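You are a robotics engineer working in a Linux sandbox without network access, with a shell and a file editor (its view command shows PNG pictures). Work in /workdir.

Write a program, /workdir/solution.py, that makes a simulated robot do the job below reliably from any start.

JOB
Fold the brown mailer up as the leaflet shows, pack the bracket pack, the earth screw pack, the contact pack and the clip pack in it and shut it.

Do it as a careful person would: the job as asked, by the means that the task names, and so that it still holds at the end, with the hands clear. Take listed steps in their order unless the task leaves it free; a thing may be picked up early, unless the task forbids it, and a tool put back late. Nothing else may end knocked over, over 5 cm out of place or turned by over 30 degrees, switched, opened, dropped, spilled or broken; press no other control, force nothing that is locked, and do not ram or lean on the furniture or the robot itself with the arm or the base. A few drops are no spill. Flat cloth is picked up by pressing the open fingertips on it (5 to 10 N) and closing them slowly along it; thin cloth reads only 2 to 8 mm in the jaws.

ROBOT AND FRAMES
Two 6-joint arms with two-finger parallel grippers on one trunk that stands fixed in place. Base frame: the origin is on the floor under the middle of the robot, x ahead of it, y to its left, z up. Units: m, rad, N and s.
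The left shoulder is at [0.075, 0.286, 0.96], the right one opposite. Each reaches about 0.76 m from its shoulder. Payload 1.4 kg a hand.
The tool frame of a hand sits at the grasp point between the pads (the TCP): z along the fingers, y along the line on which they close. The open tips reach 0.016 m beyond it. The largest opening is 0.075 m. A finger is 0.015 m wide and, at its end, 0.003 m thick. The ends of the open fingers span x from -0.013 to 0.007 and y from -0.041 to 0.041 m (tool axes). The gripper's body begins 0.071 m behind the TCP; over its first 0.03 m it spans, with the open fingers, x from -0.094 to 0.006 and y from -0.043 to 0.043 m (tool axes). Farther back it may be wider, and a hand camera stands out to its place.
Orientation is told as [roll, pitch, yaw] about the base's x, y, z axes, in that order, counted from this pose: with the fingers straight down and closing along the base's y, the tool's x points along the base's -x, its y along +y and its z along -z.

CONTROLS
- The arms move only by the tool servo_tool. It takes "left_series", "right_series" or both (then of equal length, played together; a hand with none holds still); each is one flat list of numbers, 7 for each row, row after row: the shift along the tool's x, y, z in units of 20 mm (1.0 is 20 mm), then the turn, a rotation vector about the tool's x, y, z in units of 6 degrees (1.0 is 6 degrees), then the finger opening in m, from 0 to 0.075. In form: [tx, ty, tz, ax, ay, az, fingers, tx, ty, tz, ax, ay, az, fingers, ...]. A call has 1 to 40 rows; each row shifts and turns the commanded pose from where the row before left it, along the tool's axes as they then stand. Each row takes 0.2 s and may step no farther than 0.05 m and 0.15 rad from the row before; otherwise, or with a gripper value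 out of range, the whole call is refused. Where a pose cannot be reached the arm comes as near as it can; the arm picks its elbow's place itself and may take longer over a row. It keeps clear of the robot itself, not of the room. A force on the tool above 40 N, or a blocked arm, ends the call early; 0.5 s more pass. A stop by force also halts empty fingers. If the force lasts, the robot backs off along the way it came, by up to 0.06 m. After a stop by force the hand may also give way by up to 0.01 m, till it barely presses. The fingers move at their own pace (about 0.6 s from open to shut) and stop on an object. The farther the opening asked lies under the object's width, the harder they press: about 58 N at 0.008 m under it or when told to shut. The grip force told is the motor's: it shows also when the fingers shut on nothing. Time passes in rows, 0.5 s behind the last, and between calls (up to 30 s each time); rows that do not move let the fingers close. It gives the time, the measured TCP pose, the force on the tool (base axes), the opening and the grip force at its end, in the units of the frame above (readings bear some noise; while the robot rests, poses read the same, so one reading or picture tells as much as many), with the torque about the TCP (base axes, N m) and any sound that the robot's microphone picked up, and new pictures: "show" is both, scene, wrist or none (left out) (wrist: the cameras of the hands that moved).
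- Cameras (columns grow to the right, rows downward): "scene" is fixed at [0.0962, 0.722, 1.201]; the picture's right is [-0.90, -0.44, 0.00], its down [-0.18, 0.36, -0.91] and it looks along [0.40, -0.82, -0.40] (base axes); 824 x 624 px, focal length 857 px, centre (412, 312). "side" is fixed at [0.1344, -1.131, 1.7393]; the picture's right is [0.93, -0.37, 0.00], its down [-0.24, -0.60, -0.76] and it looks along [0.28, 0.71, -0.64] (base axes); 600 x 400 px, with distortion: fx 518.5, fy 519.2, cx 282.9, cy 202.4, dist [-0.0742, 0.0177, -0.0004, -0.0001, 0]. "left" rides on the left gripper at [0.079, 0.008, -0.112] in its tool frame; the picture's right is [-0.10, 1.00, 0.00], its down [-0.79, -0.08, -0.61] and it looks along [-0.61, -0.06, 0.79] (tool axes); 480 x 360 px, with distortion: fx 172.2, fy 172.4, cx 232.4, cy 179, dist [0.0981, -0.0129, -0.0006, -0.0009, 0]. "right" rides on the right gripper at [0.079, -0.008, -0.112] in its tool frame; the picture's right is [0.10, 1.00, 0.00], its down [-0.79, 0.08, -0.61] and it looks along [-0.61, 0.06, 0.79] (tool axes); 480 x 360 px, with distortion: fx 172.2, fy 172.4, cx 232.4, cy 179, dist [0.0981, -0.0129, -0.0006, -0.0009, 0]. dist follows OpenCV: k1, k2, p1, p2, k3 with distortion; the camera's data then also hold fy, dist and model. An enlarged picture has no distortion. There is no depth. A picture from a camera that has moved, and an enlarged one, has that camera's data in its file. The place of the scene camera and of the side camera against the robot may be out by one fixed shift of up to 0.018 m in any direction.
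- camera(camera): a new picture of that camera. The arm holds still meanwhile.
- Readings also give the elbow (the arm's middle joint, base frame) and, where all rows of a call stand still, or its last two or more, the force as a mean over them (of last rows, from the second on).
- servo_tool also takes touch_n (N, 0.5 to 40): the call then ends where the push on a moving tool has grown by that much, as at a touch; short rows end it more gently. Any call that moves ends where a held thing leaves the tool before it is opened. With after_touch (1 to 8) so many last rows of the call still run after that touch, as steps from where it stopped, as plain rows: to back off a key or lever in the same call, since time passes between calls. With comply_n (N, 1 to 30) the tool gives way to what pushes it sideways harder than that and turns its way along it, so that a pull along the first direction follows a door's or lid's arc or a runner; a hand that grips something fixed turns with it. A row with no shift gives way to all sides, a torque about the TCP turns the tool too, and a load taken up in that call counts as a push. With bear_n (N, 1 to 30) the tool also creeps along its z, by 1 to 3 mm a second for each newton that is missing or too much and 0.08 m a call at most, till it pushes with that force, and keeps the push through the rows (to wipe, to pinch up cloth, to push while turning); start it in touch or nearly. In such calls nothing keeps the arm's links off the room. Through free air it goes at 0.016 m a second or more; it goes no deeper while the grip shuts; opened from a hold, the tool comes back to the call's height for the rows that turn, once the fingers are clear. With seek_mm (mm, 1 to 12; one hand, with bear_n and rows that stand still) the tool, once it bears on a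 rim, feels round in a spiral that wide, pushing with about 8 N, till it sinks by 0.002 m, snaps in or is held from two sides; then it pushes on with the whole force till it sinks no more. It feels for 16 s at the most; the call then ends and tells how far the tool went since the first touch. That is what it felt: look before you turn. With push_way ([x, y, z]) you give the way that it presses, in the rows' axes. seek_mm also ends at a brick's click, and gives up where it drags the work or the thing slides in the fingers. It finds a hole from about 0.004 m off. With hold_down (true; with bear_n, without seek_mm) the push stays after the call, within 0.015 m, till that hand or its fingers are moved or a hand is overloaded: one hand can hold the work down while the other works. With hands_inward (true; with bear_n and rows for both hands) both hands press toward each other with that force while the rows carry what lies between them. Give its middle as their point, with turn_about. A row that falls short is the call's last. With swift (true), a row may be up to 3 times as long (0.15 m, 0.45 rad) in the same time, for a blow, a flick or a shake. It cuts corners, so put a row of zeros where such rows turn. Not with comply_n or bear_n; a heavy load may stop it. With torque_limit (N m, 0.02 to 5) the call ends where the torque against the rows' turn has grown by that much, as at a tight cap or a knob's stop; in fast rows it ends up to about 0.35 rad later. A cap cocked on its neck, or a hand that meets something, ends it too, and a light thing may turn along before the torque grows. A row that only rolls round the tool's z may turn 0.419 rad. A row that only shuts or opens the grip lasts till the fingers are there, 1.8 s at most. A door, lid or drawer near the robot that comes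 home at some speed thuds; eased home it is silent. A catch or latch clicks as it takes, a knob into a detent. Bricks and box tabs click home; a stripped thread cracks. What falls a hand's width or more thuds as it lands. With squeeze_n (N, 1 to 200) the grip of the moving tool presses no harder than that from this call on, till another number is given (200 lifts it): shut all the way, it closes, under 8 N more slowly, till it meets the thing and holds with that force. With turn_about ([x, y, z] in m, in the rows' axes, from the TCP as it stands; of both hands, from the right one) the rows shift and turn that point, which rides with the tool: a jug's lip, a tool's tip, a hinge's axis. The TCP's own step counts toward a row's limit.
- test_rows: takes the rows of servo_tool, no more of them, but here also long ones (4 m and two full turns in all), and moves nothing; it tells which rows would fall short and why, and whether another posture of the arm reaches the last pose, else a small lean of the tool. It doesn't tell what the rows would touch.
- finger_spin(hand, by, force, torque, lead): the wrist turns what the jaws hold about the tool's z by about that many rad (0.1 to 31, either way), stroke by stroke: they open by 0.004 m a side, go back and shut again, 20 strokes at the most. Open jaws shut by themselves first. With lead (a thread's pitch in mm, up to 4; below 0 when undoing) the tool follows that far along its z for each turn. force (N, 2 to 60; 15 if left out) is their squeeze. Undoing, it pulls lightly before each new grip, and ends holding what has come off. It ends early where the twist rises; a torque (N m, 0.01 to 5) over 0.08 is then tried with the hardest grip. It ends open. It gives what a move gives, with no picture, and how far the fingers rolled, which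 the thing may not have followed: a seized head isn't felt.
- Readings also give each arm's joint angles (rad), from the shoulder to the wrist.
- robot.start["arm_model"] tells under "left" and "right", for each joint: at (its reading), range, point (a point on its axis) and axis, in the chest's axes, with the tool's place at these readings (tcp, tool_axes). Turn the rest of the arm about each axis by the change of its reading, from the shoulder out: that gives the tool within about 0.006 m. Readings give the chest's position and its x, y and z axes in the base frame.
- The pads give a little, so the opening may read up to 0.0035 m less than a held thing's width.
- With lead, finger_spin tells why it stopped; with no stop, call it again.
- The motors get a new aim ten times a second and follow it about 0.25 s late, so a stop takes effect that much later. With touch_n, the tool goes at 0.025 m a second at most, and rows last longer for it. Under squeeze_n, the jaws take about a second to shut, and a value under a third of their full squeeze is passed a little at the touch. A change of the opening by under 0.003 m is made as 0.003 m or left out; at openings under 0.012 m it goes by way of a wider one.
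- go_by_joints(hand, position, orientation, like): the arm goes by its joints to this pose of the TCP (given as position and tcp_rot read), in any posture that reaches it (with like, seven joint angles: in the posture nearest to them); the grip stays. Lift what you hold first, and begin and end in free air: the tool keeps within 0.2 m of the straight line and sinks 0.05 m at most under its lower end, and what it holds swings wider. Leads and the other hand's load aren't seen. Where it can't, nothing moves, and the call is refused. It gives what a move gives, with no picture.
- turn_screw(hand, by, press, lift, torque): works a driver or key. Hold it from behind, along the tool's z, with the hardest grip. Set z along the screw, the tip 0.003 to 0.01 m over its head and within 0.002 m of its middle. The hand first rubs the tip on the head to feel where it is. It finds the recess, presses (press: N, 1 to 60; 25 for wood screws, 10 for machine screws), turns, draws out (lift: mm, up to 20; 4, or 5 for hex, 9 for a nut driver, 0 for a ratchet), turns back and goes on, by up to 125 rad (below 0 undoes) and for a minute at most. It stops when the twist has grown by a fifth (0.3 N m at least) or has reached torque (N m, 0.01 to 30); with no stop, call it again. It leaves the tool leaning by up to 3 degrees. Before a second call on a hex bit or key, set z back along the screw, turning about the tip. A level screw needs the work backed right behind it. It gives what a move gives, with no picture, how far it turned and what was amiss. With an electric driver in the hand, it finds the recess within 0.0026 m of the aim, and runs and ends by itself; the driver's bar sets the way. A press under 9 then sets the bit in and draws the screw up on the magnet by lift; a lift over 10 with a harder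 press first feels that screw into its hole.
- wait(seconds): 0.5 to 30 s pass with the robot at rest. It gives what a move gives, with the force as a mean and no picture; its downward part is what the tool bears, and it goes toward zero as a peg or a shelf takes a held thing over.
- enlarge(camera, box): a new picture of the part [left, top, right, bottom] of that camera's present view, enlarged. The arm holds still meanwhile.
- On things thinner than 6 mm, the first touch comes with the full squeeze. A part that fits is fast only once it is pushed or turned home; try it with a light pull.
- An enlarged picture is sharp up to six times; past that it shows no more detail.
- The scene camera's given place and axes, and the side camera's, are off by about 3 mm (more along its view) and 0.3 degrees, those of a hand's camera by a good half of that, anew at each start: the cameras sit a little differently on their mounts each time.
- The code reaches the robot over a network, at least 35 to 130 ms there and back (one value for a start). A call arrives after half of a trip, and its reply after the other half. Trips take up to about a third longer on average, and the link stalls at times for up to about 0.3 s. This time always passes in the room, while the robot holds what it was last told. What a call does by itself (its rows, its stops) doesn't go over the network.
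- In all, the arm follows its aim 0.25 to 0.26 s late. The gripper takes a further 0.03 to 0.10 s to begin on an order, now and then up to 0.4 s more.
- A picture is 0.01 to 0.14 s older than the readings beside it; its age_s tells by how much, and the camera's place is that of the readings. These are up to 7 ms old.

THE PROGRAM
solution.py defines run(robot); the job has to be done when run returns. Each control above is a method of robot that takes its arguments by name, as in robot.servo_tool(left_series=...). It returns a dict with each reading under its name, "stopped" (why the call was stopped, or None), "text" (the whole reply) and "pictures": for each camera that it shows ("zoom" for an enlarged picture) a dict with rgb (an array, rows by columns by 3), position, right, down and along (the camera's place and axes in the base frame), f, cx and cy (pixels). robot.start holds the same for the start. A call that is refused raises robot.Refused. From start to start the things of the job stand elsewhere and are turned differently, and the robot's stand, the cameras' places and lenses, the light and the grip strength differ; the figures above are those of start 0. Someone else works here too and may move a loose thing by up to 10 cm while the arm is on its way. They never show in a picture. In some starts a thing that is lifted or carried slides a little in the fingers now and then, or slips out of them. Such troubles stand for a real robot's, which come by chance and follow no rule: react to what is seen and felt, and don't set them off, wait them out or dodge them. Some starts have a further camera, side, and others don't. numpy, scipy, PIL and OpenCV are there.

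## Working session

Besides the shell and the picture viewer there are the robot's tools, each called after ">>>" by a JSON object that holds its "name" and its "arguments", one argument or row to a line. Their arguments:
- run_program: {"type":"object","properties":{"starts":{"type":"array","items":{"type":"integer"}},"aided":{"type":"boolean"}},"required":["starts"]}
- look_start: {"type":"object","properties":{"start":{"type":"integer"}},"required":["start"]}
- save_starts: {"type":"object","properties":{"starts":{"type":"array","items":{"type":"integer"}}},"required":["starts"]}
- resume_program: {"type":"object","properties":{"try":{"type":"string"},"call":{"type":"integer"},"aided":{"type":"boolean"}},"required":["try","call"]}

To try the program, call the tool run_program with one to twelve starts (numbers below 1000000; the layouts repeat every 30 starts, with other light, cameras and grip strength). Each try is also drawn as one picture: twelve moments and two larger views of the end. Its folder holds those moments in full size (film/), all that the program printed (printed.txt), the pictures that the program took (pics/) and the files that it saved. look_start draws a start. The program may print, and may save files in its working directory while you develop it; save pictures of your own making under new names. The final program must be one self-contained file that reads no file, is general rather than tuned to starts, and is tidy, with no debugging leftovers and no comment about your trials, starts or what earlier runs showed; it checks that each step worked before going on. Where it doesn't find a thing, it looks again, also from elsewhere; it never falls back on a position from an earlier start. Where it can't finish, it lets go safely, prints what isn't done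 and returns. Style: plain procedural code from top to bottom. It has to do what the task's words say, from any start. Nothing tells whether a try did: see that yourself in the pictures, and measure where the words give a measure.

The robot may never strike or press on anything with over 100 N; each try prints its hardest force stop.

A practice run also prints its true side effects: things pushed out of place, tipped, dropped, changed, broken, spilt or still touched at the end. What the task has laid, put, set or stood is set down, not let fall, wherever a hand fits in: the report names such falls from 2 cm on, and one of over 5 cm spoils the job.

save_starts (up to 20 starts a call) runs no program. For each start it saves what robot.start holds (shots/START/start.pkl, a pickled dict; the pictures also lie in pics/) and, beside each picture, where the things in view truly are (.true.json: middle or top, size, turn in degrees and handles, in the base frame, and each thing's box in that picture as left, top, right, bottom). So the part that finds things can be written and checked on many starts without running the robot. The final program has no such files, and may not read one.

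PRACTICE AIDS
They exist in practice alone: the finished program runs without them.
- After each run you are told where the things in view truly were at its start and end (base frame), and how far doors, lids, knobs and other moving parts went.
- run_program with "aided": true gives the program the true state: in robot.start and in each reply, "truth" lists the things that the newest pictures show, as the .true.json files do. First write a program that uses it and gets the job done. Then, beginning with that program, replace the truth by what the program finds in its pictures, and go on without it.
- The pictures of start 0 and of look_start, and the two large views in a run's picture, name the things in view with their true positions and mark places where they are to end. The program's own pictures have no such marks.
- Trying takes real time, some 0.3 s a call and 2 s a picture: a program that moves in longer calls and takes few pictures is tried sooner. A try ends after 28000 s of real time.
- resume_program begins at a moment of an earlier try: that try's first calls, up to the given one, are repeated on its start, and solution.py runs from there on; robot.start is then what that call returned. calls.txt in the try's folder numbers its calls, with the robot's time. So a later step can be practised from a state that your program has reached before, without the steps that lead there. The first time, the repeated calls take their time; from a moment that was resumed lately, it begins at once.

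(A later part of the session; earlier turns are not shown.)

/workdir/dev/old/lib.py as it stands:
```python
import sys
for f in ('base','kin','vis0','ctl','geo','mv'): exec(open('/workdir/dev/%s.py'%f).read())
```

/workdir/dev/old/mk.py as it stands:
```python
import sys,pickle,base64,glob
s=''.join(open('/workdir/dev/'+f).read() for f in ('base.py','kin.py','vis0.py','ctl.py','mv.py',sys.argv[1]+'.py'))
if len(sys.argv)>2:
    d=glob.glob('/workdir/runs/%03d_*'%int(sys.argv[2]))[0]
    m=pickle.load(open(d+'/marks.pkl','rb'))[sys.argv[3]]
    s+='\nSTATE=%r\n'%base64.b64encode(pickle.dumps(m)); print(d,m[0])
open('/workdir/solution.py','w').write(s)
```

```bash
cd /workdir; cat src/e_fold.py
```

```text
# ---------------------------------------------------------------- folding

# Places of the mailer (x, y, yaw). For work behind its right side it is turned away from the leaflet.
SQUARE, TURNED_LEFT, TURNED_RIGHT = (0.415, 0.0, 0), (0.418, 0.0, 5), (0.4, 0.0, -12)
BESIDE = (-70, 190, 170), (-20, -30, -20)


def flat_place():
    """Where the flat blank lies wholly on the table, with its lid turned away from the leaflet."""
    return np.clip(G['front'] + 0.2, 0.36, 0.40), -0.02, 22


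def drag_stroke(h, contact, yaw, goal, z, force=0):
    """Waypoints that keep the open fingertips on one spot of the blank while it goes to the goal."""
    start, path = X[BOX], []
    for share in np.linspace(0, 1, 5):
        X[BOX] = start + share * (goal - start)
        path.append(spot(h, (*contact, z), rz(yaw + np.degrees(X[2] - start[2])) @ DOWN, OPEN, 0, (0, 0, -force)))
    X[BOX] = start
    return path


def drag_blank(x, y, yaw):
    """Slides the flat blank to this place, stroke by stroke, with two fingertips pressed on it."""
    for _ in range(10):
        turn = wrapped(yaw - np.degrees(X[2]))
        if np.hypot(x - X[0], y - X[1]) < 0.012 and abs(turn) < 4:
            return
        # A blank that has far to turn is turned about its middle, well clear of the wall and the leaflet.
        middle = to_world((70, 0, 0))[:2]
        target = (x, y) + rz(yaw)[:2, 0] * 0.07 if abs(turn) < 65 else np.array([min(x + 0.05, G['front'] + 0.2), 0.06])
        shift = target - middle
        share = min(1, 0.14 / np.linalg.norm(shift))
        yaw_next = np.degrees(X[2]) + np.clip(turn, -65, 65) * (share if abs(turn) < 65 else np.linalg.norm(shift) < 0.06)
        goal = np.r_[middle + share * shift - rz(yaw_next)[:2, 0] * 0.07, np.radians(yaw_next)]
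        ways = [(h, contact, way) for h in HANDS for contact in ((0, 0), (0, 45), (90, 0), (-60, 0)) for way in range(-90, 91, 30)]
        points = obstacles(mailer=False)
        h, contact, way = max(ways, key=lambda w: ease(w[0], drag_stroke(*w, goal, 3)[::2], points) - 0.001 * abs(w[2]))
        park(OTHER[h])
        reach(h, *swing(h, drag_stroke(h, contact, way, goal, 110)[0]))
        was = X[BOX]
        disturb(3, 1)
        if not look(h) or np.linalg.norm(X[:2] - was[:2]) > 0.02:
            continue
        reach(h, drag_stroke(h, contact, way, goal, 14)[0], tolerance=0.003)
        go(h, drag_stroke(h, contact, way, goal, 1)[0], step=0.004)
        pressed = drag_stroke(h, contact, way, goal, 3, 13)
        go(h, *pressed, pressed[-1], step=0.012, turn=0.07)
        note('dragged', h)
        X[BOX] = was + 0.85 * (goal - was)
        p, R = where(h)
        go(h, (p, R, OPEN, NO_PUSH), (p + (0, 0, 0.02), R, OPEN, NO_PUSH))
        reach(h, (p + (0, 0, 0.14), R, OPEN, NO_PUSH))
        disturb(20, 12)
        if not look(h):
            peek(h)
    raise Stuck('the blank could not be slid into place')


def pinch_fold(h, start, crease, outward, turn, outer, most, goal, length=63.0):
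    """One fingertip holds the card down inside a crease while the other finger, beyond the flap's edge, folds it over.

    The flap stands at start degrees; crease is a point on its crease and outward the way it pointed when flat. The hand
    rolls by most degrees and closes until the flap sticks or gets to goal degrees. Gives the angle that it got to."""
    gap = min(45, 70 - length * cos(start) - 1.5 * sin(start))
    first = np.interp(start, (0, 10, 40), (-3, -1, 3))
    axis = np.cross(box_axes() @ (outward[0], SIDE[h] * outward[1], 0), (0, 0, 1))

    def rolled(deg, z, w, force=0, asked=None):
        anchor = np.subtract(crease, np.multiply(outward, gap + 1.5))
        p, R, _, push = spot(h, (*anchor, z), expr(axis * np.radians(deg)) @ lean(h, *turn), w, -outer, (0, 0, -force))
        return p, R, w if asked is None else asked, push * (1, 1, 1, 0.7 if deg < -2 else 1)

    def width(fold, deg):
        radius = length if fold - deg < 90 else gap * sin(deg) / sin(fold - deg)
        return (gap * cos(deg) + radius * cos(fold - deg) + 1.5) / 1000

    height = length * sin(start)
    reach(h, rolled(first, height + 60, OPEN), rolled(first, height + 22, OPEN))
    look(h)
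    reach(h, rolled(first, height + 11, OPEN), step=0.01, tolerance=0.002)
    note('above', h, -outer)
    go(h, rolled(first, 3, OPEN), step=0.008 if height > 10 else 0.003)
    go(h, rolled(first, 3, OPEN, 16))
    note('down', h, -outer)
    flat = start < 8
    go(h, rolled(first, 3, 0.072, 20, 0.045 if flat else 0.06), still=5, squeeze_n=16 if flat else 11)
    note('squeeze', h, -outer)
    deg, least = first, max(0.006, width(goal, most))
    for _ in range(14):
        w, was = opening(h), deg
        if w < least + 0.002 or (start < 15 and w < 0.05):
            break
        deg = min(most, deg + 9)
        ran = go(h, rolled(deg, 3, w - 0.002, 22, max(least, w - 0.008)), turn=0.05, step=0.006)
        note('%.0f' % deg, h, -outer)
        if not ran or (was == most and opening(h) > w - 0.0025):
            break
    w = opening(h)
    call('wait', seconds=3)
    folds = np.arange(deg, 175)
    got = folds[np.argmin([abs(width(fold, deg) - w) for fold in folds])] if deg > 10 and w < 0.05 else deg + 8
    go(h, rolled(deg, 3, w, 12), *[rolled(deg, 3, v, 10) for v in np.arange(w + 0.005, OPEN, 0.005)], rolled(deg, 3, OPEN, 10),
       squeeze_n=200)
    note('open', h, -outer)
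    p, R, _, _ = rolled(deg * 0.6, 3, OPEN)
    go(h, rolled(deg * 0.6, 3, OPEN, 10), (p, R, OPEN, NO_PUSH), (p - 0.08 * R[:, 2], R, OPEN, NO_PUSH))
    reach(h, rolled(5, 90, OPEN))
    note('done', h, -outer)
    return got


def fold_front_wall(h='left'):
    for _ in range(10):
        start = angle('front wall')
        if start > 79:
            return
        got = pinch_fold(h, start, (-61.5, 65), (-1, 0), (-22, 0, -90), -1, 40 if start > 40 else 44, 141)
        expect('front wall', max(start, 0.57 * (got - 9)), 12)
        for name in ('left front ear', 'right front ear'):
            expect(name, 0, 1 + 2 * (got > 125))
        peek(h, (-50, 110, 130), (-10, 0, -80))
        mark('front')
    raise Stuck('the front wall does not stay up')


def arc(hinge, sign, deg, radius, out):
    """The x and z of a point out mm behind a flap that stands at deg on a crease across x."""
    return hinge + sign * (radius * cos(deg) + out * sin(deg)), 1.5 + radius * sin(deg) - out * cos(deg)


def on_front_wall(h, z=18, w=0.0, down=0, deg=None, y=45, roll=-25):
    """The waypoint that has the standing front wall between the fingers."""
    deg = deg or angle('front wall')
    x, z = arc(-61.5, -1, deg, z, 0)
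    return spot(h, (x, y, z), pitched(h, deg - 90, roll, -90), w, 0, (0, 0, -down))


def on_wall_middle(h, z=18, w=0.0):
    return on_front_wall(h, z, w, y=0, roll=-5)


def on_side_wall(h, z=18, w=0.0, down=0):
    return spot(h, (-20, 100.2, z + 14), pitched(h, -33, 0, 0), w, 0, (0, 0, -down))


def take_wall(h, on_wall):
    """Takes a standing wall between the fingers, after a look from above it."""
    for _ in range(5):
        reach(h, *swing(h, on_wall(h, 140, 0.04)), on_wall(h, 115, 0.04))
        was = X[:2].copy()
        disturb(3, 1)
        if not look(h):
            peek(h)
        elif np.linalg.norm(X[:2] - was) < 0.02:
            reach(h, on_wall(h, 72, 0.04))
            reach(h, on_wall(h, 18, 0.04), step=0.015, tolerance=0.002)
            go(h, on_wall(h), still=5, squeeze_n=50 if on_wall is on_side_wall else 35)
            note('grip', h)
            if 0.0005 < opening(h) < 0.014:
                return
            leave_wall(h, on_wall)
    raise Stuck('the mailer could not be taken by its wall')


def leave_wall(h, on_wall):
    go(h, on_wall(h))
    go(h, on_wall(h, 18, 0.03), still=2, squeeze_n=200)
    go(h, on_wall(h, 110, 0.03))


def raised(waypoint, mm=2):
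    return waypoint[0] + (0, 0, mm / 1000), *waypoint[1:]


def carry(h, on_wall, x, y, yaw):
    """Slides the mailer, held by a wall, to this place."""
    start, goal = X[BOX], np.array([x, y, np.radians(yaw)])
    if np.linalg.norm((goal - start) / (0.008, 0.015, 0.05)) > 1:
        path = []
        for share in np.linspace(0, 1, 7):
            X[BOX] = start + share * (goal - start)
            path.append(raised(on_wall(h)))
        go(h, *path, on_wall(h), step=0.015)


def tipped(waypoint, deg):
    """The waypoint carried along when the blank is tipped up on the ends of its right flaps."""
    p, R, w, push = waypoint
    foot, Q = to_world((56, -233, 0)), expr(box_axes() @ (0.883, 0.469, 0) * np.radians(deg))
    return foot + Q @ (p - foot), Q @ R, w, push


def fork_back_wall(h, tilt=32, gap=0.024):
    """The other hand tips the blank up, this one gets the tuck flap's edge between its fingers and swings the lid over."""
    o = OTHER[h]

    def fork(deg, y=62, w=gap):
        roll = np.interp(deg, (5, 25, 60, 90), (-90, -80, -80, -90))
        x, z = arc(61.5, 1, deg, 195, 0)
        psi = np.interp(deg, (30, 60, 90, 120, 145), (3, -12, -38, -50, -52))
        R = box_axes() @ ry(-np.interp(deg, (0, 100, 154), (0, 100, 126))) @ rz(SIDE[h] * psi) @ rx(SIDE[h] * roll) @ DOWN
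        return spot(h, (x, y, z), R, w)

    held = raised(on_wall_middle(o))
    go(o, *[tipped(held, tilt * i / 4) for i in range(1, 5)], step=0.02)
    note('tilt', o)
    reach(h, spot(h, (230, 230, 260), (-45, -20, 0), OPEN), tipped(fork(0, 170, OPEN), tilt), tipped(fork(0, 120, OPEN), tilt))
    note('beside', h)
    go(h, tipped(fork(0, 62, OPEN), tilt), step=0.015)
    note('in', h)
    go(h, tipped(fork(1), tilt), still=2)
    note('fork', h)
    shares = np.linspace(0.1, 1, 10)
    go_both({o: [tipped(held, tilt * (1 - s)) for s in shares], h: [tipped(fork(1 + 27 * s), tilt * (1 - s)) for s in shares]})
    note('level', h)
    leave_wall(o, on_wall_middle)
    note('free', h)
    turn = (-25, -20, -90)
    go(o, spot(o, (-12, -25, 100), turn), spot(o, (8, -25, 40), turn))
    go(o, spot(o, (8, -25, 14), turn), step=0.008)
    press(o, (8, -25), turn, force=16, above=14)
    note('hold', o)
    for degs in ((40, 55), (70, 82, 92)):
        go(h, *[fork(deg) for deg in degs], step=0.025)
        note(degs[-1], h)
    go(h, *[fork(deg) for deg in (80, 65, 50)], step=0.025)
    let_go(o, 0.1)
    press_strip(o)
    for degs in ((70, 90), (105, 120), (132, 142)):
        go(h, *[fork(deg) for deg in degs], step=0.025)
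        note(degs[-1], h)
    go(h, *[fork(deg) for deg in range(130, 75, -12)], fork(75, 62, OPEN), step=0.025)
    note('back', h)
    let_go(h, 0.1)
    go(h, spot(h, (40, 230, 220), (-50, -10, -10), OPEN))


def press_strip(h):
    go(h, spot(h, (-30, 203, 130), (0, -15, 0), 0.048))
    press(h, (-30, 203), (0, -15, 0), 0.048, above=100)
    note('hold', h)


def flatten_back_wall(h, goal=157):
    """The shut fingers reach behind the back wall and press it far past upright, so that it springs back to upright."""
    start = angle('back wall')

    def at(deg, out=5.0, y=65.0, force=0.0):
        x, z = arc(61.5, 1, deg, np.interp(deg, (70, 130), (78, 58)), out)
        turn = [np.interp(deg, (75, 130), ends) for ends in ((30, 22), (-42, -18), (-25, 5))]
        return spot(h, (x, y, z), pitched(h, *turn), 0.0, 0, force * np.array([-sin(deg), 0, cos(deg)]))

    reach(h, spot(h, (110, 210, 170), (-42, 15, -25)), at(start, 35, 150), at(start, 25))
    note('behind', h)
    go(h, *[at(deg, force=np.interp(deg, (80, 130), (1, 3.5))) for deg in np.arange(start, goal - 15, 10)], step=0.012)
    note('push', h)
    follow(h, [at(goal - 8, force=4), at(goal, force=5), at(goal, force=5)], limit=5)
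    call('wait', seconds=5)
    go(h, *[at(deg, 8) for deg in np.arange(goal - 8, 86, -10)], at(85, 25), at(85, 35, 150), step=0.015, unload=True)
    go(h, spot(h, (110, 210, 170), (-42, 15, -25)))
    note('done', h)


def fold_back_wall(h='left'):
    o, goal = OTHER[h], 160
    for _ in range(2):
        park(h)
        take_wall(o, on_wall_middle)
        carry(o, on_wall_middle, *flat_place())
        peek(h, (60, 170, 150), (-15, -10, -40))
        fork_back_wall(h)
        expect('back wall', 73, 8)
        expect('lid', 6, 4)
        peek(h, *BESIDE)
        if angle('back wall') > 45:
            break
        let_go(o, 0.1)
    mark('forked')
    for _ in range(3):
        if not 45 < angle('back wall') < 85:
            break
        flatten_back_wall(h, goal)
        expect('back wall', 88, 5)
        expect('lid', 5, 4)
        for side in HANDS:
            expect(side + ' back ear', -15, 3)
            expect(side + ' front ear', -4, 2)
        peek(h, *BESIDE)
        goal += 3
    let_go(o, 0.1)
    if angle('back wall') < 78:
        raise Stuck('the back wall does not stay up')


def raise_back_wall(h, goal=94):
    """The shut fingers reach behind the lid's wing and push the back wall upright."""
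    start, lid = angle('back wall'), angle('lid')

    def at(deg, out, y=122.0):
        x, z = arc(61.5, 1, deg + 0.55 * lid, 138, out)
        return spot(h, (x, y, z), box_axes() @ rz(20 * SIDE[h]) @ rx(-58 * SIDE[h]) @ DOWN)

    reach(h, spot(h, (60, 230, 170), (-40, -10, 0)), at(start, 45, 190))
    go(h, at(start, 45), *[at(deg, 14) for deg in np.linspace(start, goal, 5)], step=0.02)
    note('push', h)
    go(h, at(78, 14), at(78, 35), at(78, 35, 190), spot(h, (60, 230, 170), (-40, -10, 0)), step=0.02)
    note('done', h)


def sweep_ear(h, end, goal):
    """The shut fingers push an ear round its crease to goal degrees, while the other hand holds the mailer."""
    s = 1 if end == 'back' else -1
    wall, start = angle(end + ' wall'), angle(f'{h} {end} ear')

    def at(deg, out=6.0, up=0.0, force=0.0):
        fold = wall - (np.interp(deg, (0, 60, 150), (0, 0, 10)) if s > 0 else 0) * force / 0.8
        inward, side = np.array([-s * sin(fold), 0, cos(fold)]), np.array([0, 1.0, 0])
        x, z = arc(61.5 * s, s, fold, 24 if s > 0 else 32, 0)
        normal = sin(deg) * side - cos(deg) * inward
        point = (x, 100, z + up) + 40 * (cos(deg) * side + sin(deg) * inward) + out * normal
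        if s > 0:
            R = pitched(h, np.interp(deg, (0, 50, 120), (-10, -28, -40)), np.interp(deg, (45, 120), (-48, -20)), 35)
        else:
            R = pitched(h, np.interp(deg, (60, 150), (-20, -8)), -15, 0)
        return spot(h, point, R, 0.0, 0, -force * normal)

    first = at(start, 22, 6)
    way = box_axes() @ ((0.008, SIDE[h] * 0.045, 0.012) if s > 0 and start < 45 else (0, 0, 0.07))
    reach(h, (first[0] + way + (0, 0, 0.08), *first[1:]), (first[0] + way, *first[1:]), first)
    note('behind', h)
    degs = np.r_[np.arange(start, goal - 25, 12), goal - 20]
    for part in np.array_split(degs, 3):
        go(h, *[at(deg, force=0.8) for deg in part], step=0.012)
        note('%.0f' % part[-1], h)
    follow(h, [at(goal - 8, force=0.8), at(goal, force=0.8), at(goal, force=0.8)], limit=2)
    call('wait', seconds=3)
    go(h, *[at(deg, 10) for deg in np.arange(goal - 15, 70, -15)], at(75, 25), at(75, 25, 40), step=0.015, unload=True)
    note('done', h)
    let_go(h, 0.06)


def fold_ear(h, end):
    name = f'{h} {end} ear'
    for more in (0, 6, 12):
        sweep_ear(h, end, (155 if end == 'back' else 135) + more)
        expect(name, 82, 10)
        expect('back wall', min(angle('back wall'), 75 if end == 'back' else 90), 5)
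        peek(h)
        if angle(name) > 68:
            return
    raise Stuck(f'the {name} does not stay in')


def set_back_wall_upright(h):
    for goal in (94, 98, 103):
        if angle('back wall') < 85:
            raise_back_wall(h, goal)
            expect('back wall', 88, 4)
            peek(h)


def rolled_about(h, waypoint, y, deg):
    """The waypoint carried along when hand h's side of the mailer is raised by deg about the line at y."""
    p, R, w, push = waypoint
    foot, Q = to_world((0, SIDE[h] * y, 0)), expr(box_axes()[:, 0] * np.radians(SIDE[h] * deg))
    return foot + Q @ (p - foot), Q @ R, w, push


def roll_side(h, first, x=-12):
    o = OTHER[h]

    def finger(y, z, roll, w=0.0, push=(0, 0, 0)):
        return spot(h, (x, y, z), pitched(h, np.interp(roll, (-50, -20), (-18, -30)), roll, 0), w, -1, push)

    def outer(deg):
        force = 1.2 * np.array([0, -sin(deg), cos(deg)])
        off = np.interp(deg, (20, 45), (12, 4))
        radius = np.interp(deg, (45, 80), (108, 100))
        return finger(103.2 + radius * cos(deg) + off * sin(deg), 1.5 + radius * sin(deg) - off * cos(deg), -50, np.interp(deg, (60, 90), (0, 0.06)), force)

    def inner(deg):
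        radius = np.interp(deg, (90, 130, 180, 181, 225, 260), (34, 35, 42, 35.5, 41, 46))
        y, z = (103.2 if deg <= 180 else 96.5) + radius * cos(deg) + 3 * sin(deg), 64.6 + radius * sin(deg) - 3 * cos(deg)
        low = np.interp(deg, (90, 135, 180, 225, 260), (55, 50, 42, 24, 16))
        wide = np.interp(deg, (90, 135, 225, 260), (142, 116, 116, 112)) - y
        force = np.interp(deg, (90, 110, 240), (1.2, 3.2, 2.5)) * np.array([0, -sin(deg), cos(deg)])
        drag = np.interp(deg, (120, 150, 220, 250), (0, 1, 1, 0)) * 1.5 * np.array([0, cos(deg), sin(deg)])
        return finger(y, z, -np.degrees(np.arctan2(z - low, wide)), min(OPEN, np.hypot(z - low, wide) / 1000 - 0.003), force + drag)

    held = on_front_wall(o)
    pivot, tilt = (-236, 8) if first else (-105, 12)
    go(o, rolled_about(h, raised(held), pivot, tilt), step=0.015)
    note('tilt', o)
    reach(h, finger(290, 120, -50), finger(275, 25, -50))
    go(h, finger(208, 18, -50), step=0.015)
    note('under', h)
    go_both({h: [outer(20), outer(28)], o: [held, on_front_wall(o, down=12)]}, step=0.012)
    note('level', h)
    for degs in ((40, 52, 64), (76, 88)):
        go(h, *[outer(deg) for deg in degs], step=0.015)
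        note(degs[-1], h, -1)
        if degs[0] == 40:
            go(o, on_front_wall(o, down=12, deg=87))
    for degs in ((100, 112, 124), (136, 148, 160), (170, 180), (192, 204, 215), (226, 237), (248,)):
        go(h, *[inner(deg) for deg in degs], step=0.008, squeeze_n=20)
        note(degs[-1], h, -1)


def latch_side(h, x=-12):
    """Pinches the rolled wall upright and strokes it down until its two tabs click into the base."""
    def astride(y, z, roll, w, down=0):
        return spot(h, (x, y, z), pitched(h, -30, roll, 0), w, 0, (0, 0, -down))

    G['clicks'] = 0
    go(h, astride(93, 16, 0, 0.028), astride(95, 22, 5, 0.024), step=0.006)
    for _ in range(3):
        go(h, astride(96, 24, 5, 0.018), squeeze_n=60)
        go(h, astride(99.8, 24, 0, 0), still=3)
        note('pinch', h)
        go(h, astride(99.8, 24, 0, 0), still=3, squeeze_n=7)
        go(h, astride(99.8, 20, 0, 0, 8), astride(99.8, 15, 0, 0, 12), step=0.002)
        note('stroke', h)
        go(h, astride(99.8, 14, 0, 0.013, 4), astride(99.8, 11, 0, 0.013, 2), step=0.002, squeeze_n=60)
        note('ease', h)
        if G['clicks'] >= 2:
            break
        go(h, astride(96, 14, 0, 0.02))
    go(h, astride(99.8, 18, 0, 0.03), still=2, squeeze_n=200)
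    go(h, astride(99.8, 90, 0, 0.03))
    note('open', h)
    return G['clicks'] >= 2


def fold_side(h, first):
    roll_side(h, first)
    latched = latch_side(h)
    go(OTHER[h], on_front_wall(OTHER[h]))
    if not latched:
        raise Stuck(f'the {h} side wall did not click home')
    for name, deg in (('outer wall', 90), ('wall top', 80), ('inner wall', 100), ('front ear', 90), ('back ear', 90)):
        expect(f'{h} {name}', deg, 1)
    expect('back wall', 89, 2)
    expect('front wall', 88, 2)
    peek(h)


def hold_for(h, on_wall, place):
    """The other hand brings the mailer to this place and holds it there, and this one looks at it."""
    park(h)
    take_wall(OTHER[h], on_wall)
    carry(OTHER[h], on_wall, *place)
    peek(h, *(BESIDE if on_wall is on_side_wall else ()))


def fold_right_ears():
    hold_for('right', on_front_wall, TURNED_RIGHT)
    fold_ear('right', 'back')
    carry('left', on_front_wall, *TURNED_LEFT)
    peek('right')
    fold_ear('right', 'front')
    leave_wall('left', on_front_wall)


def fold_left_ears():
    hold_for('left', on_front_wall, (0.41, 0.0, -7))
    set_back_wall_upright('left')
    fold_ear('left', 'back')
    fold_ear('left', 'front')
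    set_back_wall_upright('left')


def fold_left_side():
    carry('right', on_front_wall, *SQUARE)
    peek('left')
    fold_side('left', first=True)
    leave_wall('right', on_front_wall)


def fold_right_side():
    hold_for('right', on_front_wall, SQUARE)
    fold_side('right', first=False)
    leave_wall('left', on_front_wall)
```

```bash
cd /workdir; cat src/d_pack.py src/f_lid.py src/g_run.py
```

```text
# ---------------------------------------------------------------- the packs
# For each pack: the hand that takes it, its hues (degrees), its size (mm) and its slot in the mailer (x, y, yaw).
# A grip is (turn, pitch, roll): the way that the hand faces against the pack's length, and how it leans.

PACKS = {'bracket pack': dict(hand='left', hues=(205, 235), size=(110, 40, 24), slot=(30, 0, -90)),
         'earth screw pack': dict(hand='left', hues=(120, 160), size=(55, 40, 18), slot=(-19, 49, 0)),
         'contact pack': dict(hand='right', hues=(14, 27), size=(58, 36, 20), slot=(-19, -1, 0)),
         'clip pack': dict(hand='right', hues=(-12, 11), size=(52, 38, 18), slot=(-19, -50, 0))}
PLACE = {}
WORK_WIDTH = 0.3
VIEWS = (((0.275, 0.2, 0.995), (0, 0, 0)), ((0.32, 0.37, 0.96), (0, -12, -5)), ((0.38, 0.08, 0.88), (0, -10, -30)),
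         ((0.39, 0.17, 0.85), (-25, 0, 0)), ((0.36, 0.05, 0.84), (-10, 15, -80)), ((0.44, 0.08, 0.85), (0, -35, -10)))


def rim(name, place):
    """Points round the top of a pack that lies at this place."""
    ring = [(u, v, 1) for u in np.linspace(-0.5, 0.5, 11) for v in np.linspace(-0.5, 0.5, 5) if 0.5 in (abs(u), abs(v))]
    return np.multiply(ring, PACKS[name]['size']) / 1000 @ rz(place[2]).T + (*place[:2], TABLE)


def obstacles(but=None, mailer=True):
    R, t = map(np.array, zip(*frames(X).values()))
    clouds = [rim(name, place) for name, place in PLACE.items() if name != but]
    return np.vstack(clouds + [placed(R, t, EDGE_PANEL, EDGE_POINT), placed(R, t, INNER_PANEL, INNER_POINT)] * mailer)


def spot_pack(name):
    """Notes where the latest picture shows a pack on the table, and gives how much of its outline is seen."""
    for pixels in blobs(G['view'], PACKS[name]['hues']):
        place, misfit, clear = fit_block(G['view'], pixels, PACKS[name]['size'])
        if misfit < 1.5 + 0.04 * np.ptp(pixels, axis=0).max() and 0.1 < place[0] < 0.8 and abs(place[1]) < 0.72:
            yaw = PLACE.get(name, place)[2]
            PLACE[name] = np.array([*place[:2], yaw + wrapped(place[2] - yaw, 180)])
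            return clear + 0.01
    return 0


def is_packed(name):
    """Whether the latest picture shows this pack inside the mailer's walls."""
    for pixels in blobs(G['view'], PACKS[name]['hues']):
        x, y, _ = to_box(on_level(G['view'], pixels.mean(0), TABLE + 0.018))
        if abs(x) < 56 and abs(y) < 94:
            return True
    return False


def find_pack(name):
    h = PACKS[name]['hand']
    for hand, view in ((h, VIEWS[1]), (h, VIEWS[0]), (h, ((0.3, 0.42, 0.95), (0, 0, 25))), (OTHER[h], VIEWS[0])):
        if hand != h:
            park(h)
        reach(hand, *swing(hand, fixed(hand, *view)))
        look(hand, spread=0)
        if hand != h:
            park(hand)
        if spot_pack(name):
            return
    raise Stuck(f'the {name} is not seen')


def survey():
    """Finds the blank, the packs and the table's edge. The blank, seen from many sides, tells the arms' errors."""
    go_both({h: [(aim(h)[0] + (0, 0, 0.03), *fixed(h, (0, 0, 0))[1:]), parked(h)] for h in HANDS})
    fronts, best = [], {}
    for h in HANDS:
        for view in VIEWS:
            reach(h, fixed(h, *view))
            if not look(h, **({} if fronts else dict(spread=0.25, turn=177))):
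                continue
            if view == VIEWS[0] or not fronts:
                fronts.append(table_front(G['view']))
            for name in PACKS:
                if spot_pack(name):
                    quality = spot_pack(name) / np.linalg.norm(where(h)[0] - (*PLACE[name][:2], TABLE - 0.1))
                    best[name] = max(best.get(name, (0,)), (quality, *PLACE[name]))
        park(h)
    if not fronts:
        raise Stuck('the mailer is not seen')
    G['front'] = max(fronts)
    PLACE.update({name: np.array(found[1:]) for name, found in best.items()})
    for name in PACKS.keys() - best.keys():
        find_pack(name)
        park(PACKS[name]['hand'])


def jaw_span(name, grip):
    return PACKS[name]['size'][0 if grip[0] % 180 else 1] / 1000


def at_pack(name, place, grip, gap=None, lift=0.0, back=0.0):
    """The waypoint that has a pack at this place between the fingertips, gap (m) wider than it or else shut on it."""
    turn, pitch, roll = grip
    R = rz(place[2] + turn) @ rx(roll) @ ry(pitch) @ DOWN
    low = (PACKS[name]['size'][2] - 11 + lift + 3 * abs(sin(pitch))) / 1000 + 0.25 * jaw_span(name, grip) * abs(sin(roll))
    w = 0.0 if gap is None else min(OPEN, jaw_span(name, grip) + gap)
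    return np.array([*place[:2], TABLE + low]) - R @ (-0.003, 0, 0.014 + back / 1000), R, w, NO_PUSH


def grip_ease(name, place, grip, points):
    return ease(PACKS[name]['hand'], [at_pack(name, place, grip, 0.02, *way) for way in ((20, 70), (0, 35), (0, 0), (35, 0))], points)


def easiest_grip(name, grips):
    points = obstacles(but=name)
    scores = [grip_ease(name, PLACE[name], grip, points) for grip in grips]
    costs = [0.008 * abs(roll) + 0.003 * abs(pitch + 12) + 0.15 * bool(turn % 180) for turn, pitch, roll in grips]
    return grips[np.argmax(np.subtract(scores, costs) + 9 * np.greater(scores, 0))] if max(scores) > 0 else None


def holds_pack(name, grip):
    return abs(opening(PACKS[name]['hand']) - jaw_span(name, grip)) < 0.007


def back_off(h):
    p, R = where(h)
    go(h, (p, R, min(OPEN, max(opening(h), 0.04) + 0.012), NO_PUSH), still=2)
    go(h, (p - 0.05 * R[:, 2] + (0, 0, 0.06), R, ARM[h]['w'], NO_PUSH))


def take_pack(name, grips):
    """Takes a pack, after a close look has shown it where it was expected. Gives the grip, or None if none fits."""
    h = PACKS[name]['hand']
    for _ in range(7):
        grip, was = easiest_grip(name, grips), PLACE[name]
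        if grip is None:
            return None
        reach(h, *swing(h, at_pack(name, was, grip, 0.02, 60, 70)), at_pack(name, was, grip, 0.02, 20, 70))
        look(h, spread=0)
        clear = spot_pack(name)
        place = PLACE[name]
        note(f'{name} {grip} {clear:.2f} {place - was}', h)
        if not clear:
            find_pack(name)
        elif clear > 0.7 and np.linalg.norm((place - was) / (0.015, 0.015, 15)) < 1:
            reach(h, at_pack(name, place, grip, 0.02, 0, 40))
            reach(h, at_pack(name, place, grip, 0.02), step=0.012, tolerance=0.002)
            go(h, at_pack(name, place, grip), still=6, squeeze_n=14)
            if holds_pack(name, grip):
                go(h, at_pack(name, place, grip, None, 15), at_pack(name, place, grip, None, 32), step=0.012)
            note('lifted', h)
            if holds_pack(name, grip):
                return grip
            back_off(h)
    raise Stuck(f'the {name} could not be taken')


def carry_pack(name, grip, waypoints):
    """Carries the pack on; tells whether it is still held, and else lifts the empty hand clear."""
    h = PACKS[name]['hand']
    for _ in range(2):
        if reach(h, *waypoints, step=0.025) or not holds_pack(name, grip):
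            break
        waypoints = waypoints[-1:]
    if not holds_pack(name, grip):
        back_off(h)
        return False
    return True


def release_pack(name, place, grip, lift=0.0):
    h = PACKS[name]['hand']
    reach(h, at_pack(name, place, grip, None, lift + 28 * (not grip[2]), 28 * bool(grip[2])), step=0.015, tolerance=0.002)
    go(h, at_pack(name, place, grip, None, lift + 4), at_pack(name, place, grip, None, lift - 2), step=0.006)
    note('down', h)
    go(h, at_pack(name, place, grip, 0.005, lift - 1), still=3)
    go(h, at_pack(name, place, grip, 0.005, lift, 25), at_pack(name, place, grip, 0.005, lift + 40, 70), step=0.015)


def packing_grips(name):
    return [(turn, pitch, 0) for turn in (0, 180) for pitch in ((0, -12) if PACKS[name]['size'][0] > 100 else (-22,))]


def in_the_way(name):
    return (SIDE[PACKS[name]['hand']] * rim(name, PLACE[name])[:, 1]).min() < WORK_WIDTH


def free_place(name, grip):
    """A place beside the work where the pack can be set down from this grip and taken again for packing."""
    g, points = SIDE[PACKS[name]['hand']], obstacles(but=name)
    places = [(x, g * y, yaw) for x in np.arange(0.33, 0.5, 0.03) for y in (0.34, 0.38, 0.42, 0.46) for yaw in range(0, 360, 45)]
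    places.sort(key=lambda p: np.linalg.norm(np.subtract(p[:2], PLACE[name][:2])) + 0.3 * abs(sin(p[2])))
    for place in places:
        edge = rim(name, place)
        if (edge[:, 0].min() > G['front'] + 0.025 and np.abs(edge[:, 1]).min() > WORK_WIDTH + 0.012
                and cdist(edge[:, :2], points[:, :2]).min() > 0.04 and grip_ease(name, place, grip, points) > 0.5
                and max(grip_ease(name, place, again, points) for again in packing_grips(name)) > 0.7):
            return np.array(place)
    return None


def set_aside(name):
    """Moves a pack to a free place beside the work; tells whether it did."""
    h, short = PACKS[name]['hand'], PACKS[name]['size'][0] < 65
    grips = [(turn, pitch, roll) for turn in range(0, 360, 90 if short else 180) for pitch in (15, 0, -22, -40) for roll in (0, -28, 28)]
    for _ in range(4):
        grip = easiest_grip(name, grips)
        if grip is None or free_place(name, grip) is None:
            return False
        grip = take_pack(name, grips)
        if grip is None:
            return False
        place = free_place(name, grip)
        moved = place is not None
        place = place if moved else PLACE[name]
        if carry_pack(name, grip, swing(h, at_pack(name, place, grip, None, 32))):
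            release_pack(name, place, grip)
            PLACE[name] = place
            if moved:
                return True
        else:
            find_pack(name)
    return False


def clear_work_area():
    for h in HANDS:
        names = [name for name, pack in PACKS.items() if pack['hand'] == h]
        for name in sorted(names, key=lambda name: -abs(PLACE[name][1])) * 2:
            if in_the_way(name):
                set_aside(name)
        park(h)


def look_inside(h):
    peek(h, (-40, 70, 180), (0, -8, -40))


def pack_in(name):
    h, (x, y, yaw) = PACKS[name]['hand'], PACKS[name]['slot']
    g, long = SIDE[h], PACKS[name]['size'][0] > 100

    def at(x, y):
        return *to_world((x, y, 0))[:2], np.degrees(X[2]) + yaw

    look_inside(h)
    for _ in range(5):
        if is_packed(name):
            del PLACE[name]
            return
        reach(h, spot(h, (-70, 240, 170), (0, -10, -30), OPEN))
        grip = take_pack(name, packing_grips(name))
        if grip is None:
            set_aside(name)
            continue
        grip = (0, grip[1], 25 * long)
        beside = swing(h, at_pack(name, at(-15, g * 250), grip, None, 36))
        if carry_pack(name, grip, beside + [at_pack(name, at(-15, g * 195), grip, None, 78)]):
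            if carry_pack(name, grip, [at_pack(name, at(min(x, -5), y), grip, None, 78)]):
                release_pack(name, at(x, y), grip, 3 + 4 * long)
        look_inside(h)
        if not is_packed(name):
            find_pack(name)
    raise Stuck(f'the {name} is not in the mailer')


def pack_all():
    for h in HANDS:
        for name, pack in PACKS.items():
            if pack['hand'] == h:
                pack_in(name)
        park(h)


# ---------------------------------------------------------------- the lid

AT_LID = (-70, 120, 200), (-10, -42, -10)


def on_panel(h, name, point, folds):
    """A point of the flat blank (z up from the card's middle) in the box frame, mirrored for the right hand."""
    x, mirror = X.copy(), np.array([1, SIDE[h], 1])
    for crease, deg in folds.items():
        x[CREASE[crease]] = np.radians(deg)
    R, t = frames(x)[name]
    return mirror * to_box(R @ (mirror * point) / 1000 + t)


def crease_tuck(h):
    """Takes the tuck flap by its side edge and twists it forward."""
    start = angle('lid')

    def at(lid, deg, w, y=62.0):
        R = box_axes() @ ry(-angle('back wall') - lid - deg) @ rz(-18 * SIDE[h]) @ rx(-90 * SIDE[h]) @ DOWN
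        return spot(h, on_panel(h, 'tuck flap', (276, y, 0), {'lid': lid, 'tuck flap': deg}), R, w)

    reach(h, spot(h, (0, 220, 230), (-50, -10, 0), 0.05), at(start, 0, 0.05, 150), at(start, 0, 0.05, 120))
    go(h, at(start, 0, 0.05), step=0.015)
    go(h, at(start, 0, 0), still=4, squeeze_n=25)
    note('pinch', h)
    held = opening(h) > 0.0005
    for lid, deg in ((-10, 25), (-24, 55), (-36, 85), (-44, 112)):
        go(h, at(lid, deg, 0), step=0.015, turn=0.1)
        note(deg, h)
    go(h, at(-28, 85, 0), at(-15, 60, 0), step=0.015, turn=0.1)
    go(h, at(-15, 58, 0.035), still=2, squeeze_n=200)
    go(h, at(-15, 58, 0.035, 150), at(-5, 15, 0.035, 190), spot(h, (40, 220, 220), (-50, -10, -20), 0.035))
    note('done', h)
    return held


def fold_tuck(h='left'):
    hold_for(h, on_side_wall, TURNED_LEFT)
    go(OTHER[h], on_side_wall(OTHER[h], down=12))
    for _ in range(3):
        crease_tuck(h)
        expect('lid', -10, 6)
        expect('tuck flap', 50, 12)
        peek(h, *AT_LID)
        if angle('tuck flap') > 30:
            leave_wall(OTHER[h], on_side_wall)
            park(OTHER[h])
            return
    raise Stuck('the tuck flap does not stay bent')


def fold_wing(h, goal=166):
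    """The front finger swings a wing round its crease, while the jaws close and pinch it towards the lid."""
    name = h + ' lid wing'
    start = angle(name)

    def at(deg, gap=0.0, force=0.0):
        folds = {name: deg, 'lid': angle('lid') + 2.5 * force * cos(deg)}
        point, below = (on_panel(h, name, (193, 133, z), folds) for z in (-1.5, -2.5))
        normal = below - point
        R = rz(SIDE[h] * np.interp(deg, (0, 130), (16, 4))) @ pitched(h, -angle('lid'), -75, -90)
        w = np.interp(deg, (85, 140, 180), (OPEN, 0.034, 0.002))
        return spot(h, point + (gap - 1.2 * force + np.interp(deg, (20, 70), (4, 1.5))) * normal, R, w, -1, -force * normal)

    side = box_axes()[:, 1] * SIDE[h]
    first = at(start, 12)
    reach(h, spot(h, (40, 230, 180), (-45, -10, -60), OPEN), (first[0] + 0.03 * side, *first[1:]), first)
    note('behind', h, -1)
    for part in np.array_split(np.arange(start, goal, 6), 4):
        go(h, *[at(deg, 0, np.interp(deg, (135, 150), (2.2, 0))) for deg in part], step=0.012, squeeze_n=15)
        note('%.0f' % part[-1], h, -1)
    go(h, at(goal), still=12)
    note('pinch', h, -1)
    go(h, *[at(deg, 2) for deg in np.arange(goal - 5, 125, -5)])
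    note('open', h, -1)
    go(h, *[at(deg, 2) for deg in np.arange(125, 86, -5)])
    note('open', h, -1)
    go(h, (aim(h)[0] + 0.06 * side, first[1], OPEN, NO_PUSH))
    note('done', h, -1)
    go(h, spot(h, (40, 230, 180), (-45, -10, -60), OPEN))


def fold_wings():
    for h, place in (('right', TURNED_RIGHT), ('left', (0.425, -0.03, 2))):
        name = h + ' lid wing'
        hold_for(h, on_side_wall, place)
        go(OTHER[h], on_side_wall(OTHER[h], down=12))
        for goal in (166, 170, 173, 175):
            fold_wing(h, goal)
            expect(name, 94, 8)
            expect('lid', angle('lid'), 4)
            peek(h, *AT_LID)
            if angle(name) > 86:
                break
        leave_wall(OTHER[h], on_side_wall)
        if angle(name) < 80:
            raise Stuck(f'the {name} does not stay in')


def press_side_wall(h, force=18):
    """Holds the mailer down by the top of a side wall, leaning away from the lid's path."""
    def at(z, down=0):
        return spot(h, (-5, 103, z), pitched(h, -18, -42, 0), 0.009, 0, (0, 0, -down))

    reach(h, at(130), at(78), tolerance=0.002)
    go(h, at(63), step=0.004)
    go(h, at(63, force))
    note('pressed', h)


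def shut_lid(h):
    """One finger brings the lid down while the other bends the tuck flap in behind the front wall."""
    def on_lid(lid, theta, w, push=(0, 0, 0), gap=0.0, y=55.0, radius=79):
        slant = np.interp(theta, (15, 50, 85), (-5, 8, 32))
        R = box_axes() @ rx(SIDE[h] * np.interp(theta, (15, 85), (14, 0))) @ ry(-theta) @ rz(-SIDE[h] * slant) @ rx(-90 * SIDE[h]) @ DOWN
        point = to_world(on_panel(h, 'lid', (124.6 + radius, y, -1.5 - gap), {'lid': lid}) * (1, SIDE[h], 1))
        return point - R @ (0.004, SIDE[h] * w / 2, 0.014), R, w, np.r_[box_axes() @ push, 0]

    def astride(lid, tuck, force=2.3, **more):
        bend = 2.5 * np.clip((tuck - start) / 50, 0, 1)
        push = -force * np.array([cos(lid), 0, sin(lid)]) - bend * np.array([cos(lid + tuck), 0, sin(lid + tuck)])
        return on_lid(lid, lid + tuck / 2, min(OPEN, 0.082 * cos(tuck / 2) + 0.003 * sin(tuck / 2)), push, **more)

    lid, start = angle('lid'), angle('tuck flap')
    reach(h, spot(h, (40, 230, 200), (-50, -10, 0), OPEN), astride(lid, start, 0, gap=18, y=130))
    go(h, astride(lid, start, 0, gap=18), step=0.015)
    go(h, *[astride(deg, start) for deg in np.linspace(lid, 38, 6)], step=0.012)
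    note('lowered', h)
    steps = (39, 70), (40, 88), (42, 104), (45, 115), (52, 115), (58, 115), (63, 114), (68, 113)
    follow(h, [astride(*step) for step in steps], limit=10, step=0.008, tries=3)
    note('in', h)
    go(h, on_lid(70, 112, 0.056, (-1, 0, -4)), on_lid(72, 98, 0.068, (-1, 0, -5)), still=1, step=0.008, unload=True)
    note('open', h)
    go(h, on_lid(80, 85, 0.068, (-1, 0, -6)), on_lid(90, 80, 0.068, (0, 0, -6)), step=0.008)
    note('down', h)
    go(h, on_lid(90, 80, 0.068, (0, 0, -13)), still=3)
    note('press', h)
    go(h, on_lid(90, 80, 0.068, gap=10), on_lid(90, 80, 0.068, gap=70, y=130))
    note('free', h)


def shut_mailer(h='left'):
    o = OTHER[h]
    for _ in range(4):
        park(h)
        peek(o, *BESIDE)
        press_side_wall(o)
        peek(h, *BESIDE)
        shut_lid(h)
        let_go(o, 0.08)
        park(o)
        expect('lid', 88, 25)
        expect('tuck flap', 88, 15)
        peek(h, *BESIDE)
        if angle('lid') > 84:
            park(h)
            return
    raise Stuck('the lid does not stay shut')


# ---------------------------------------------------------------- the job

def prepare():
    clear_work_area()
    x = max(0.365, G['front'] + 0.16)
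    drag_blank(x, 0.02, np.interp(x, (0.365, 0.47), (8, 22)))
    clear_work_area()


def give_up():
    """Opens the hands where they are and lifts them clear."""
    for h in HANDS:
        ARM[h].update(q=motor(h), load=np.zeros(6))
        go(h, (*aim(h), min(OPEN, opening(h) + 0.02), NO_PUSH), still=3)
        let_go(h, 0.08, 0.04)
        park(h)


STEPS = [('finding the mailer and the packs', survey), ('making room', prepare), ('folding the front wall', fold_front_wall),
         ('folding the back wall', fold_back_wall), ('folding the right ears', fold_right_ears),
         ('folding the left ears', fold_left_ears), ('folding the left side', fold_left_side), ('folding the right side', fold_right_side),
         ('creasing the tuck flap', fold_tuck), ('packing', pack_all), ('folding the wings', fold_wings), ('shutting the lid', shut_mailer)]


def run(robot):
    begin(robot)
    for i, (_, step) in enumerate(STEPS):
        try:
            step()
            mark(step.__name__)
        except (Stuck, robot.Refused) as trouble:
            give_up()
            print(f'Stopped: {trouble}. Not done:', ', '.join(what for what, _ in STEPS[i:]))
            return
    print('The mailer is folded, packed and shut.')
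```

```bash
cd /workdir; cat dev/dbg.py dev/mk.py; cat /tmp/t3.py; cat dev/lib.py
```

```text
# dev helpers (not in the final program)
import pickle, os, copy
np.set_printoptions(precision=4, suppress=True, linewidth=170)
def overlay(view, x=None, scale=2):
    x = X if x is None else x
    im = np.clip(view['rgb'][..., ::-1] * 200, 0, 255).astype(np.uint8); im[view['hidden'], 0] = 160
    im = cv2.resize(im, None, fx=scale, fy=scale, interpolation=cv2.INTER_CUBIC)
    uv, d = edge_pixels(view, x, EDGE_PANEL, EDGE_POINT)
    for u in uv[d > .03]: cv2.circle(im, tuple(int(v) for v in np.clip((u + .5) * scale, -99, 9999)), 1, (0, 0, 255), -1)
    for u in find_edges(view, x, 3)[3]: cv2.circle(im, tuple(int(v) for v in (u + .5) * scale), 1, (0, 255, 0), -1)
    return im
def sheet(ims, cols, path='/tmp/l.png', width=None):
    ims = list(ims); ims += [ims[0] * 0] * (-len(ims) % cols)
    im = np.vstack([np.hstack(ims[i:i + cols]) for i in range(0, len(ims), cols)])
    if width: im = cv2.resize(im, None, fx=width / im.shape[1], fy=width / im.shape[1], interpolation=cv2.INTER_AREA)
    cv2.imwrite(path, im)
def truth(r=None):
    return {t['name'].replace('brown mailer ', ''): t for t in (r or G['last']).get('truth', [])}
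def true_box(r=None):
    m = truth(r)['brown mailer']
    return np.array([*m['centre'][:2], np.radians((m['yaw'] + 270) % 360 - 180)])
def short_name(n):
    return ''.join(w[:1] if i < len(n.split()) - 1 else w[:2] for i, w in enumerate(n.split()))
def ang(r=None):
    T = {n: t for n, t in truth(r).items() if not G.get('hide') or not any(k in n for k in G['hide'])}; m = T.get('brown mailer', {})
    return ' '.join(short_name(n) + '=%.0f' % t['now'] for n, t in sorted(T.items()) if 'now' in t and abs(t['now']) > G.get('min', 1.5)) + (' | %.0f %.0f %.0f a%.0f t%.0f' % (*(np.array(m['centre']) * 1000 - [0, 0, 741]), m['yaw'] + 90, m['tilt']) if m else '')
def note(tag, h=None, finger=0):
    if h is None: print(tag, ang()); return
    print(tag, h[0], tip_place(h, finger).round(1), 'e', ((where(h)[0] - aim(h)[0]) @ box_axes() * 1000).round().astype(int), 'w%.1f' % (1000 * G['last'][h + '_gripper_width']), ang(), extra())
    if 'sim' in G: G['sim'].snap(tag)
    elif G.get('film'): call('camera', camera=G['film'])
def extra():
    s = ''
    if G.get('short', 0) > 1e-3: s += ' SHORT %.0f' % (G['short'] * 1000)
    if G.get('stop'): s += ' STOP ' + ' '.join(l for l in G['stop'].split('\n') if not l.startswith(('left', 'right', 't:', 'chest', 'truth', 'stops so')))[:130]
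    if G.get('sound'): s += ' SOUND ' + G['sound']
    if G.get('tight'): s += ' TIGHT ' + ' '.join('%s%d:%.2f' % (*k, v) for k, v in sorted(G.pop('tight').items()))
    G['short'] = 0; G['stop'] = G['sound'] = None
    return s + (' :: ' + G['sim'].news() if 'sim' in G else '')
_call = call
def call(name, **k):
    r = _call(name, **k); G['n'] = G.get('n', 0) + 1
    for l in r['text'].split('\n'):
        if 'sound' in l.lower() or 'click' in l.lower() or 'thud' in l.lower(): G['sound'] = (G.get('sound') or '') + l[:120]
    for t in r.get('truth', []): G.setdefault('T', {})[t['name'].replace('brown mailer ', '')] = t
    return r
_command = command
def command(h):
    q = ARM[h]['q']; lo, hi = ARM[h]['range'].T
    for j, m in enumerate(np.minimum(q - lo, hi - q)):
        if m < (.6 if j == 2 else .16): G.setdefault('tight', {})[h[0], j + 1] = min(m, G.get('tight', {}).get((h[0], j + 1), 9))
    return _command(h)
_look = look
def look(h, *a, **k):
    if 'sim' in G:
        X[:3] = true_box(); G['view'] = None
        for n, t in truth().items():
            if n in CREASE: X[CREASE[n]] = np.radians(t['now'])
        return True
    p0 = to_box(where(h)[0]); before = copy.deepcopy((X, G['cov'], ARM)); sure = [n for n, i in CREASE.items() if G['cov'][i, i] < np.radians(3.5) ** 2]
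    ok = _look(h, *a, **k); T = truth()
    r = {k: v for k, v in G['last'].items() if k != 'arm_model'}; r['pictures'] = {h: dict(r['pictures'][h], rgb=cv2.imencode('.png', r['pictures'][h]['rgb'])[1])}
    G.setdefault('shots', []).append((h, before, r, G['n']))
    err = ((X[:3] - true_box()) * [1000, 1000, 57.3]).round() if 'brown mailer' in T else ''
    print(' look#%d' % (len(G['shots']) - 1), h[0], 'OK' if ok else 'FAILED', '%.2f %.0f' % (G['share'], G['surprise']), 'moved', (to_box(where(h)[0]) - p0).round(1), 'err', err,
          ' '.join('%s=%.0f/%s' % (short_name(n), angle(n), '%.0f' % T[n]['now'] if n in T else '?') for n in CREASE if n not in sure or abs(angle(n) - T.get(n, {}).get('now', angle(n))) > 3))
    return ok
_spot_pack, _is_packed, _table_front = spot_pack, is_packed, table_front
def spot_pack(name):
    t = truth().get(name)
    if 'sim' in G:
        yaw = PLACE.get(name, (0, 0, 0))[2]; PLACE[name] = np.array([*t['centre'][:2], yaw + wrapped(t['yaw'] - yaw, 180)]); return 1
    c = _spot_pack(name)
    if c and t and 'front' in G: print('  pack', name, '%.2f' % c, PLACE[name].round(3), 'err', ((PLACE[name][:2] - t['centre'][:2]) * 1000).round(), '%.0f' % wrapped(PLACE[name][2] - t['yaw'], 180))
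    return c
def is_packed(name):
    t = truth().get(name)
    if 'sim' in G: return (abs(to_box(np.array(t['centre']))[:2]) < (56, 94)).all()
    c = _is_packed(name); print('  packed', name, c, t and (to_box(np.array(t['centre'])).round(), 'yaw %.0f' % wrapped(t['yaw'] - np.degrees(X[2]), 180), t.get('tilt'))); return c
def table_front(view):
    f = G['FRONT'] if 'sim' in G else _table_front(view); print('  front %.3f' % f); return f
SKIP = ('robot', 'last', 'marks', 'sim', 'shots', 'view')
def mark(name):
    print('MARK', name, G.get('n'), 't=%.0f' % G['last']['t'], ang())
    if 'sim' in G: return
    G.setdefault('marks', {})[name] = copy.deepcopy((G['n'], X, ARM, PLACE, {k: v for k, v in G.items() if k not in SKIP}))
    pickle.dump(G['marks'], open('marks.pkl', 'wb'))
def restore(robot):
    import base64
    n, x, arm, place, g = pickle.loads(base64.b64decode(STATE))
    G.update(g, robot=robot, last=dict(robot.start)); ARM.update(arm); X[:] = x; PLACE.update(place)
def dump():
    if 'sim' not in G: pickle.dump(G.get('shots', []), open('shots.pkl', 'wb'))
def now(name): return G['T'][name]['now']
_settle = settle_command
def settle_command(h):
    if 'sim' in G: ARM[h]['sure'] = True; return
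    p = where(h)[0]; _settle(h); print(' resync', h[0], ARM[h]['sure'], ((where(h)[0] - p) * 1000).round())


_run, _begin = run, begin
def run_steps(robot, first=None, last=None):
    global begin
    names = [f.__name__ for _, f in STEPS]
    STEPS[:] = STEPS[names.index(first) if first else 0:names.index(last) + 1 if last else None]
    if 'STATE' in globals(): begin = restore
    elif 'sim' in G: begin = lambda r: None
    try: _run(robot)
    finally: dump()
# mk.py FIRST:LAST [run mark]   or   mk.py EXP [run mark]
import sys,pickle,base64,glob
s=''.join(open(f).read() for f in sorted(glob.glob('/workdir/src/[a-y]_*.py'))+['/workdir/dev/dbg.py'])
if ':' in sys.argv[1]: s+='\ndef run(robot): run_steps(robot,%r,%r)\n'%tuple(sys.argv[1].split(':'))
else: s+=open('/workdir/dev/'+sys.argv[1]+'.py').read()
if len(sys.argv)>2:
    d=(glob.glob('/workdir/runs/%03d_*'%int(sys.argv[2])) if sys.argv[2].isdigit() else glob.glob('/workdir/runs/'+sys.argv[2]))[0]
    m=pickle.load(open(d+'/marks.pkl','rb'))[sys.argv[3]]
    s+='\nSTATE=%r\n'%base64.b64encode(pickle.dumps(m)); print(d,m[0])
open('/workdir/solution.py','w').write(s)
exec(open('/workdir/dev/lib.py').read()); exec(open('/workdir/dev/osim.py').read())
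import json
s=int(sys.argv[1]); T={t['name']:t for f in glob.glob('/workdir/shots/%d/pics/*.true.json'%s) for t in json.load(open(f))['things']}
m=T['brown mailer']; Sim.Refused=KeyError
S=osetup(box=(*m['centre'][:2],m['yaw']+90),mu=.7,packs=[(n,PACKS[n]['size'],*T[n]['centre'][:2],T[n]['yaw']) for n in PACKS])
G['FRONT']=float(sys.argv[2]); run_steps(S,None,sys.argv[3])
print({n:np.round(t['centre'][:2],2) for n,t in truth().items() if 'pack' in n})
import sys,glob
for f in sorted(glob.glob('/workdir/src/[a-y]_*.py'))+['/workdir/dev/dbg.py','/workdir/dev/geo.py']: exec(compile(open(f).read(),f,'exec'))
```

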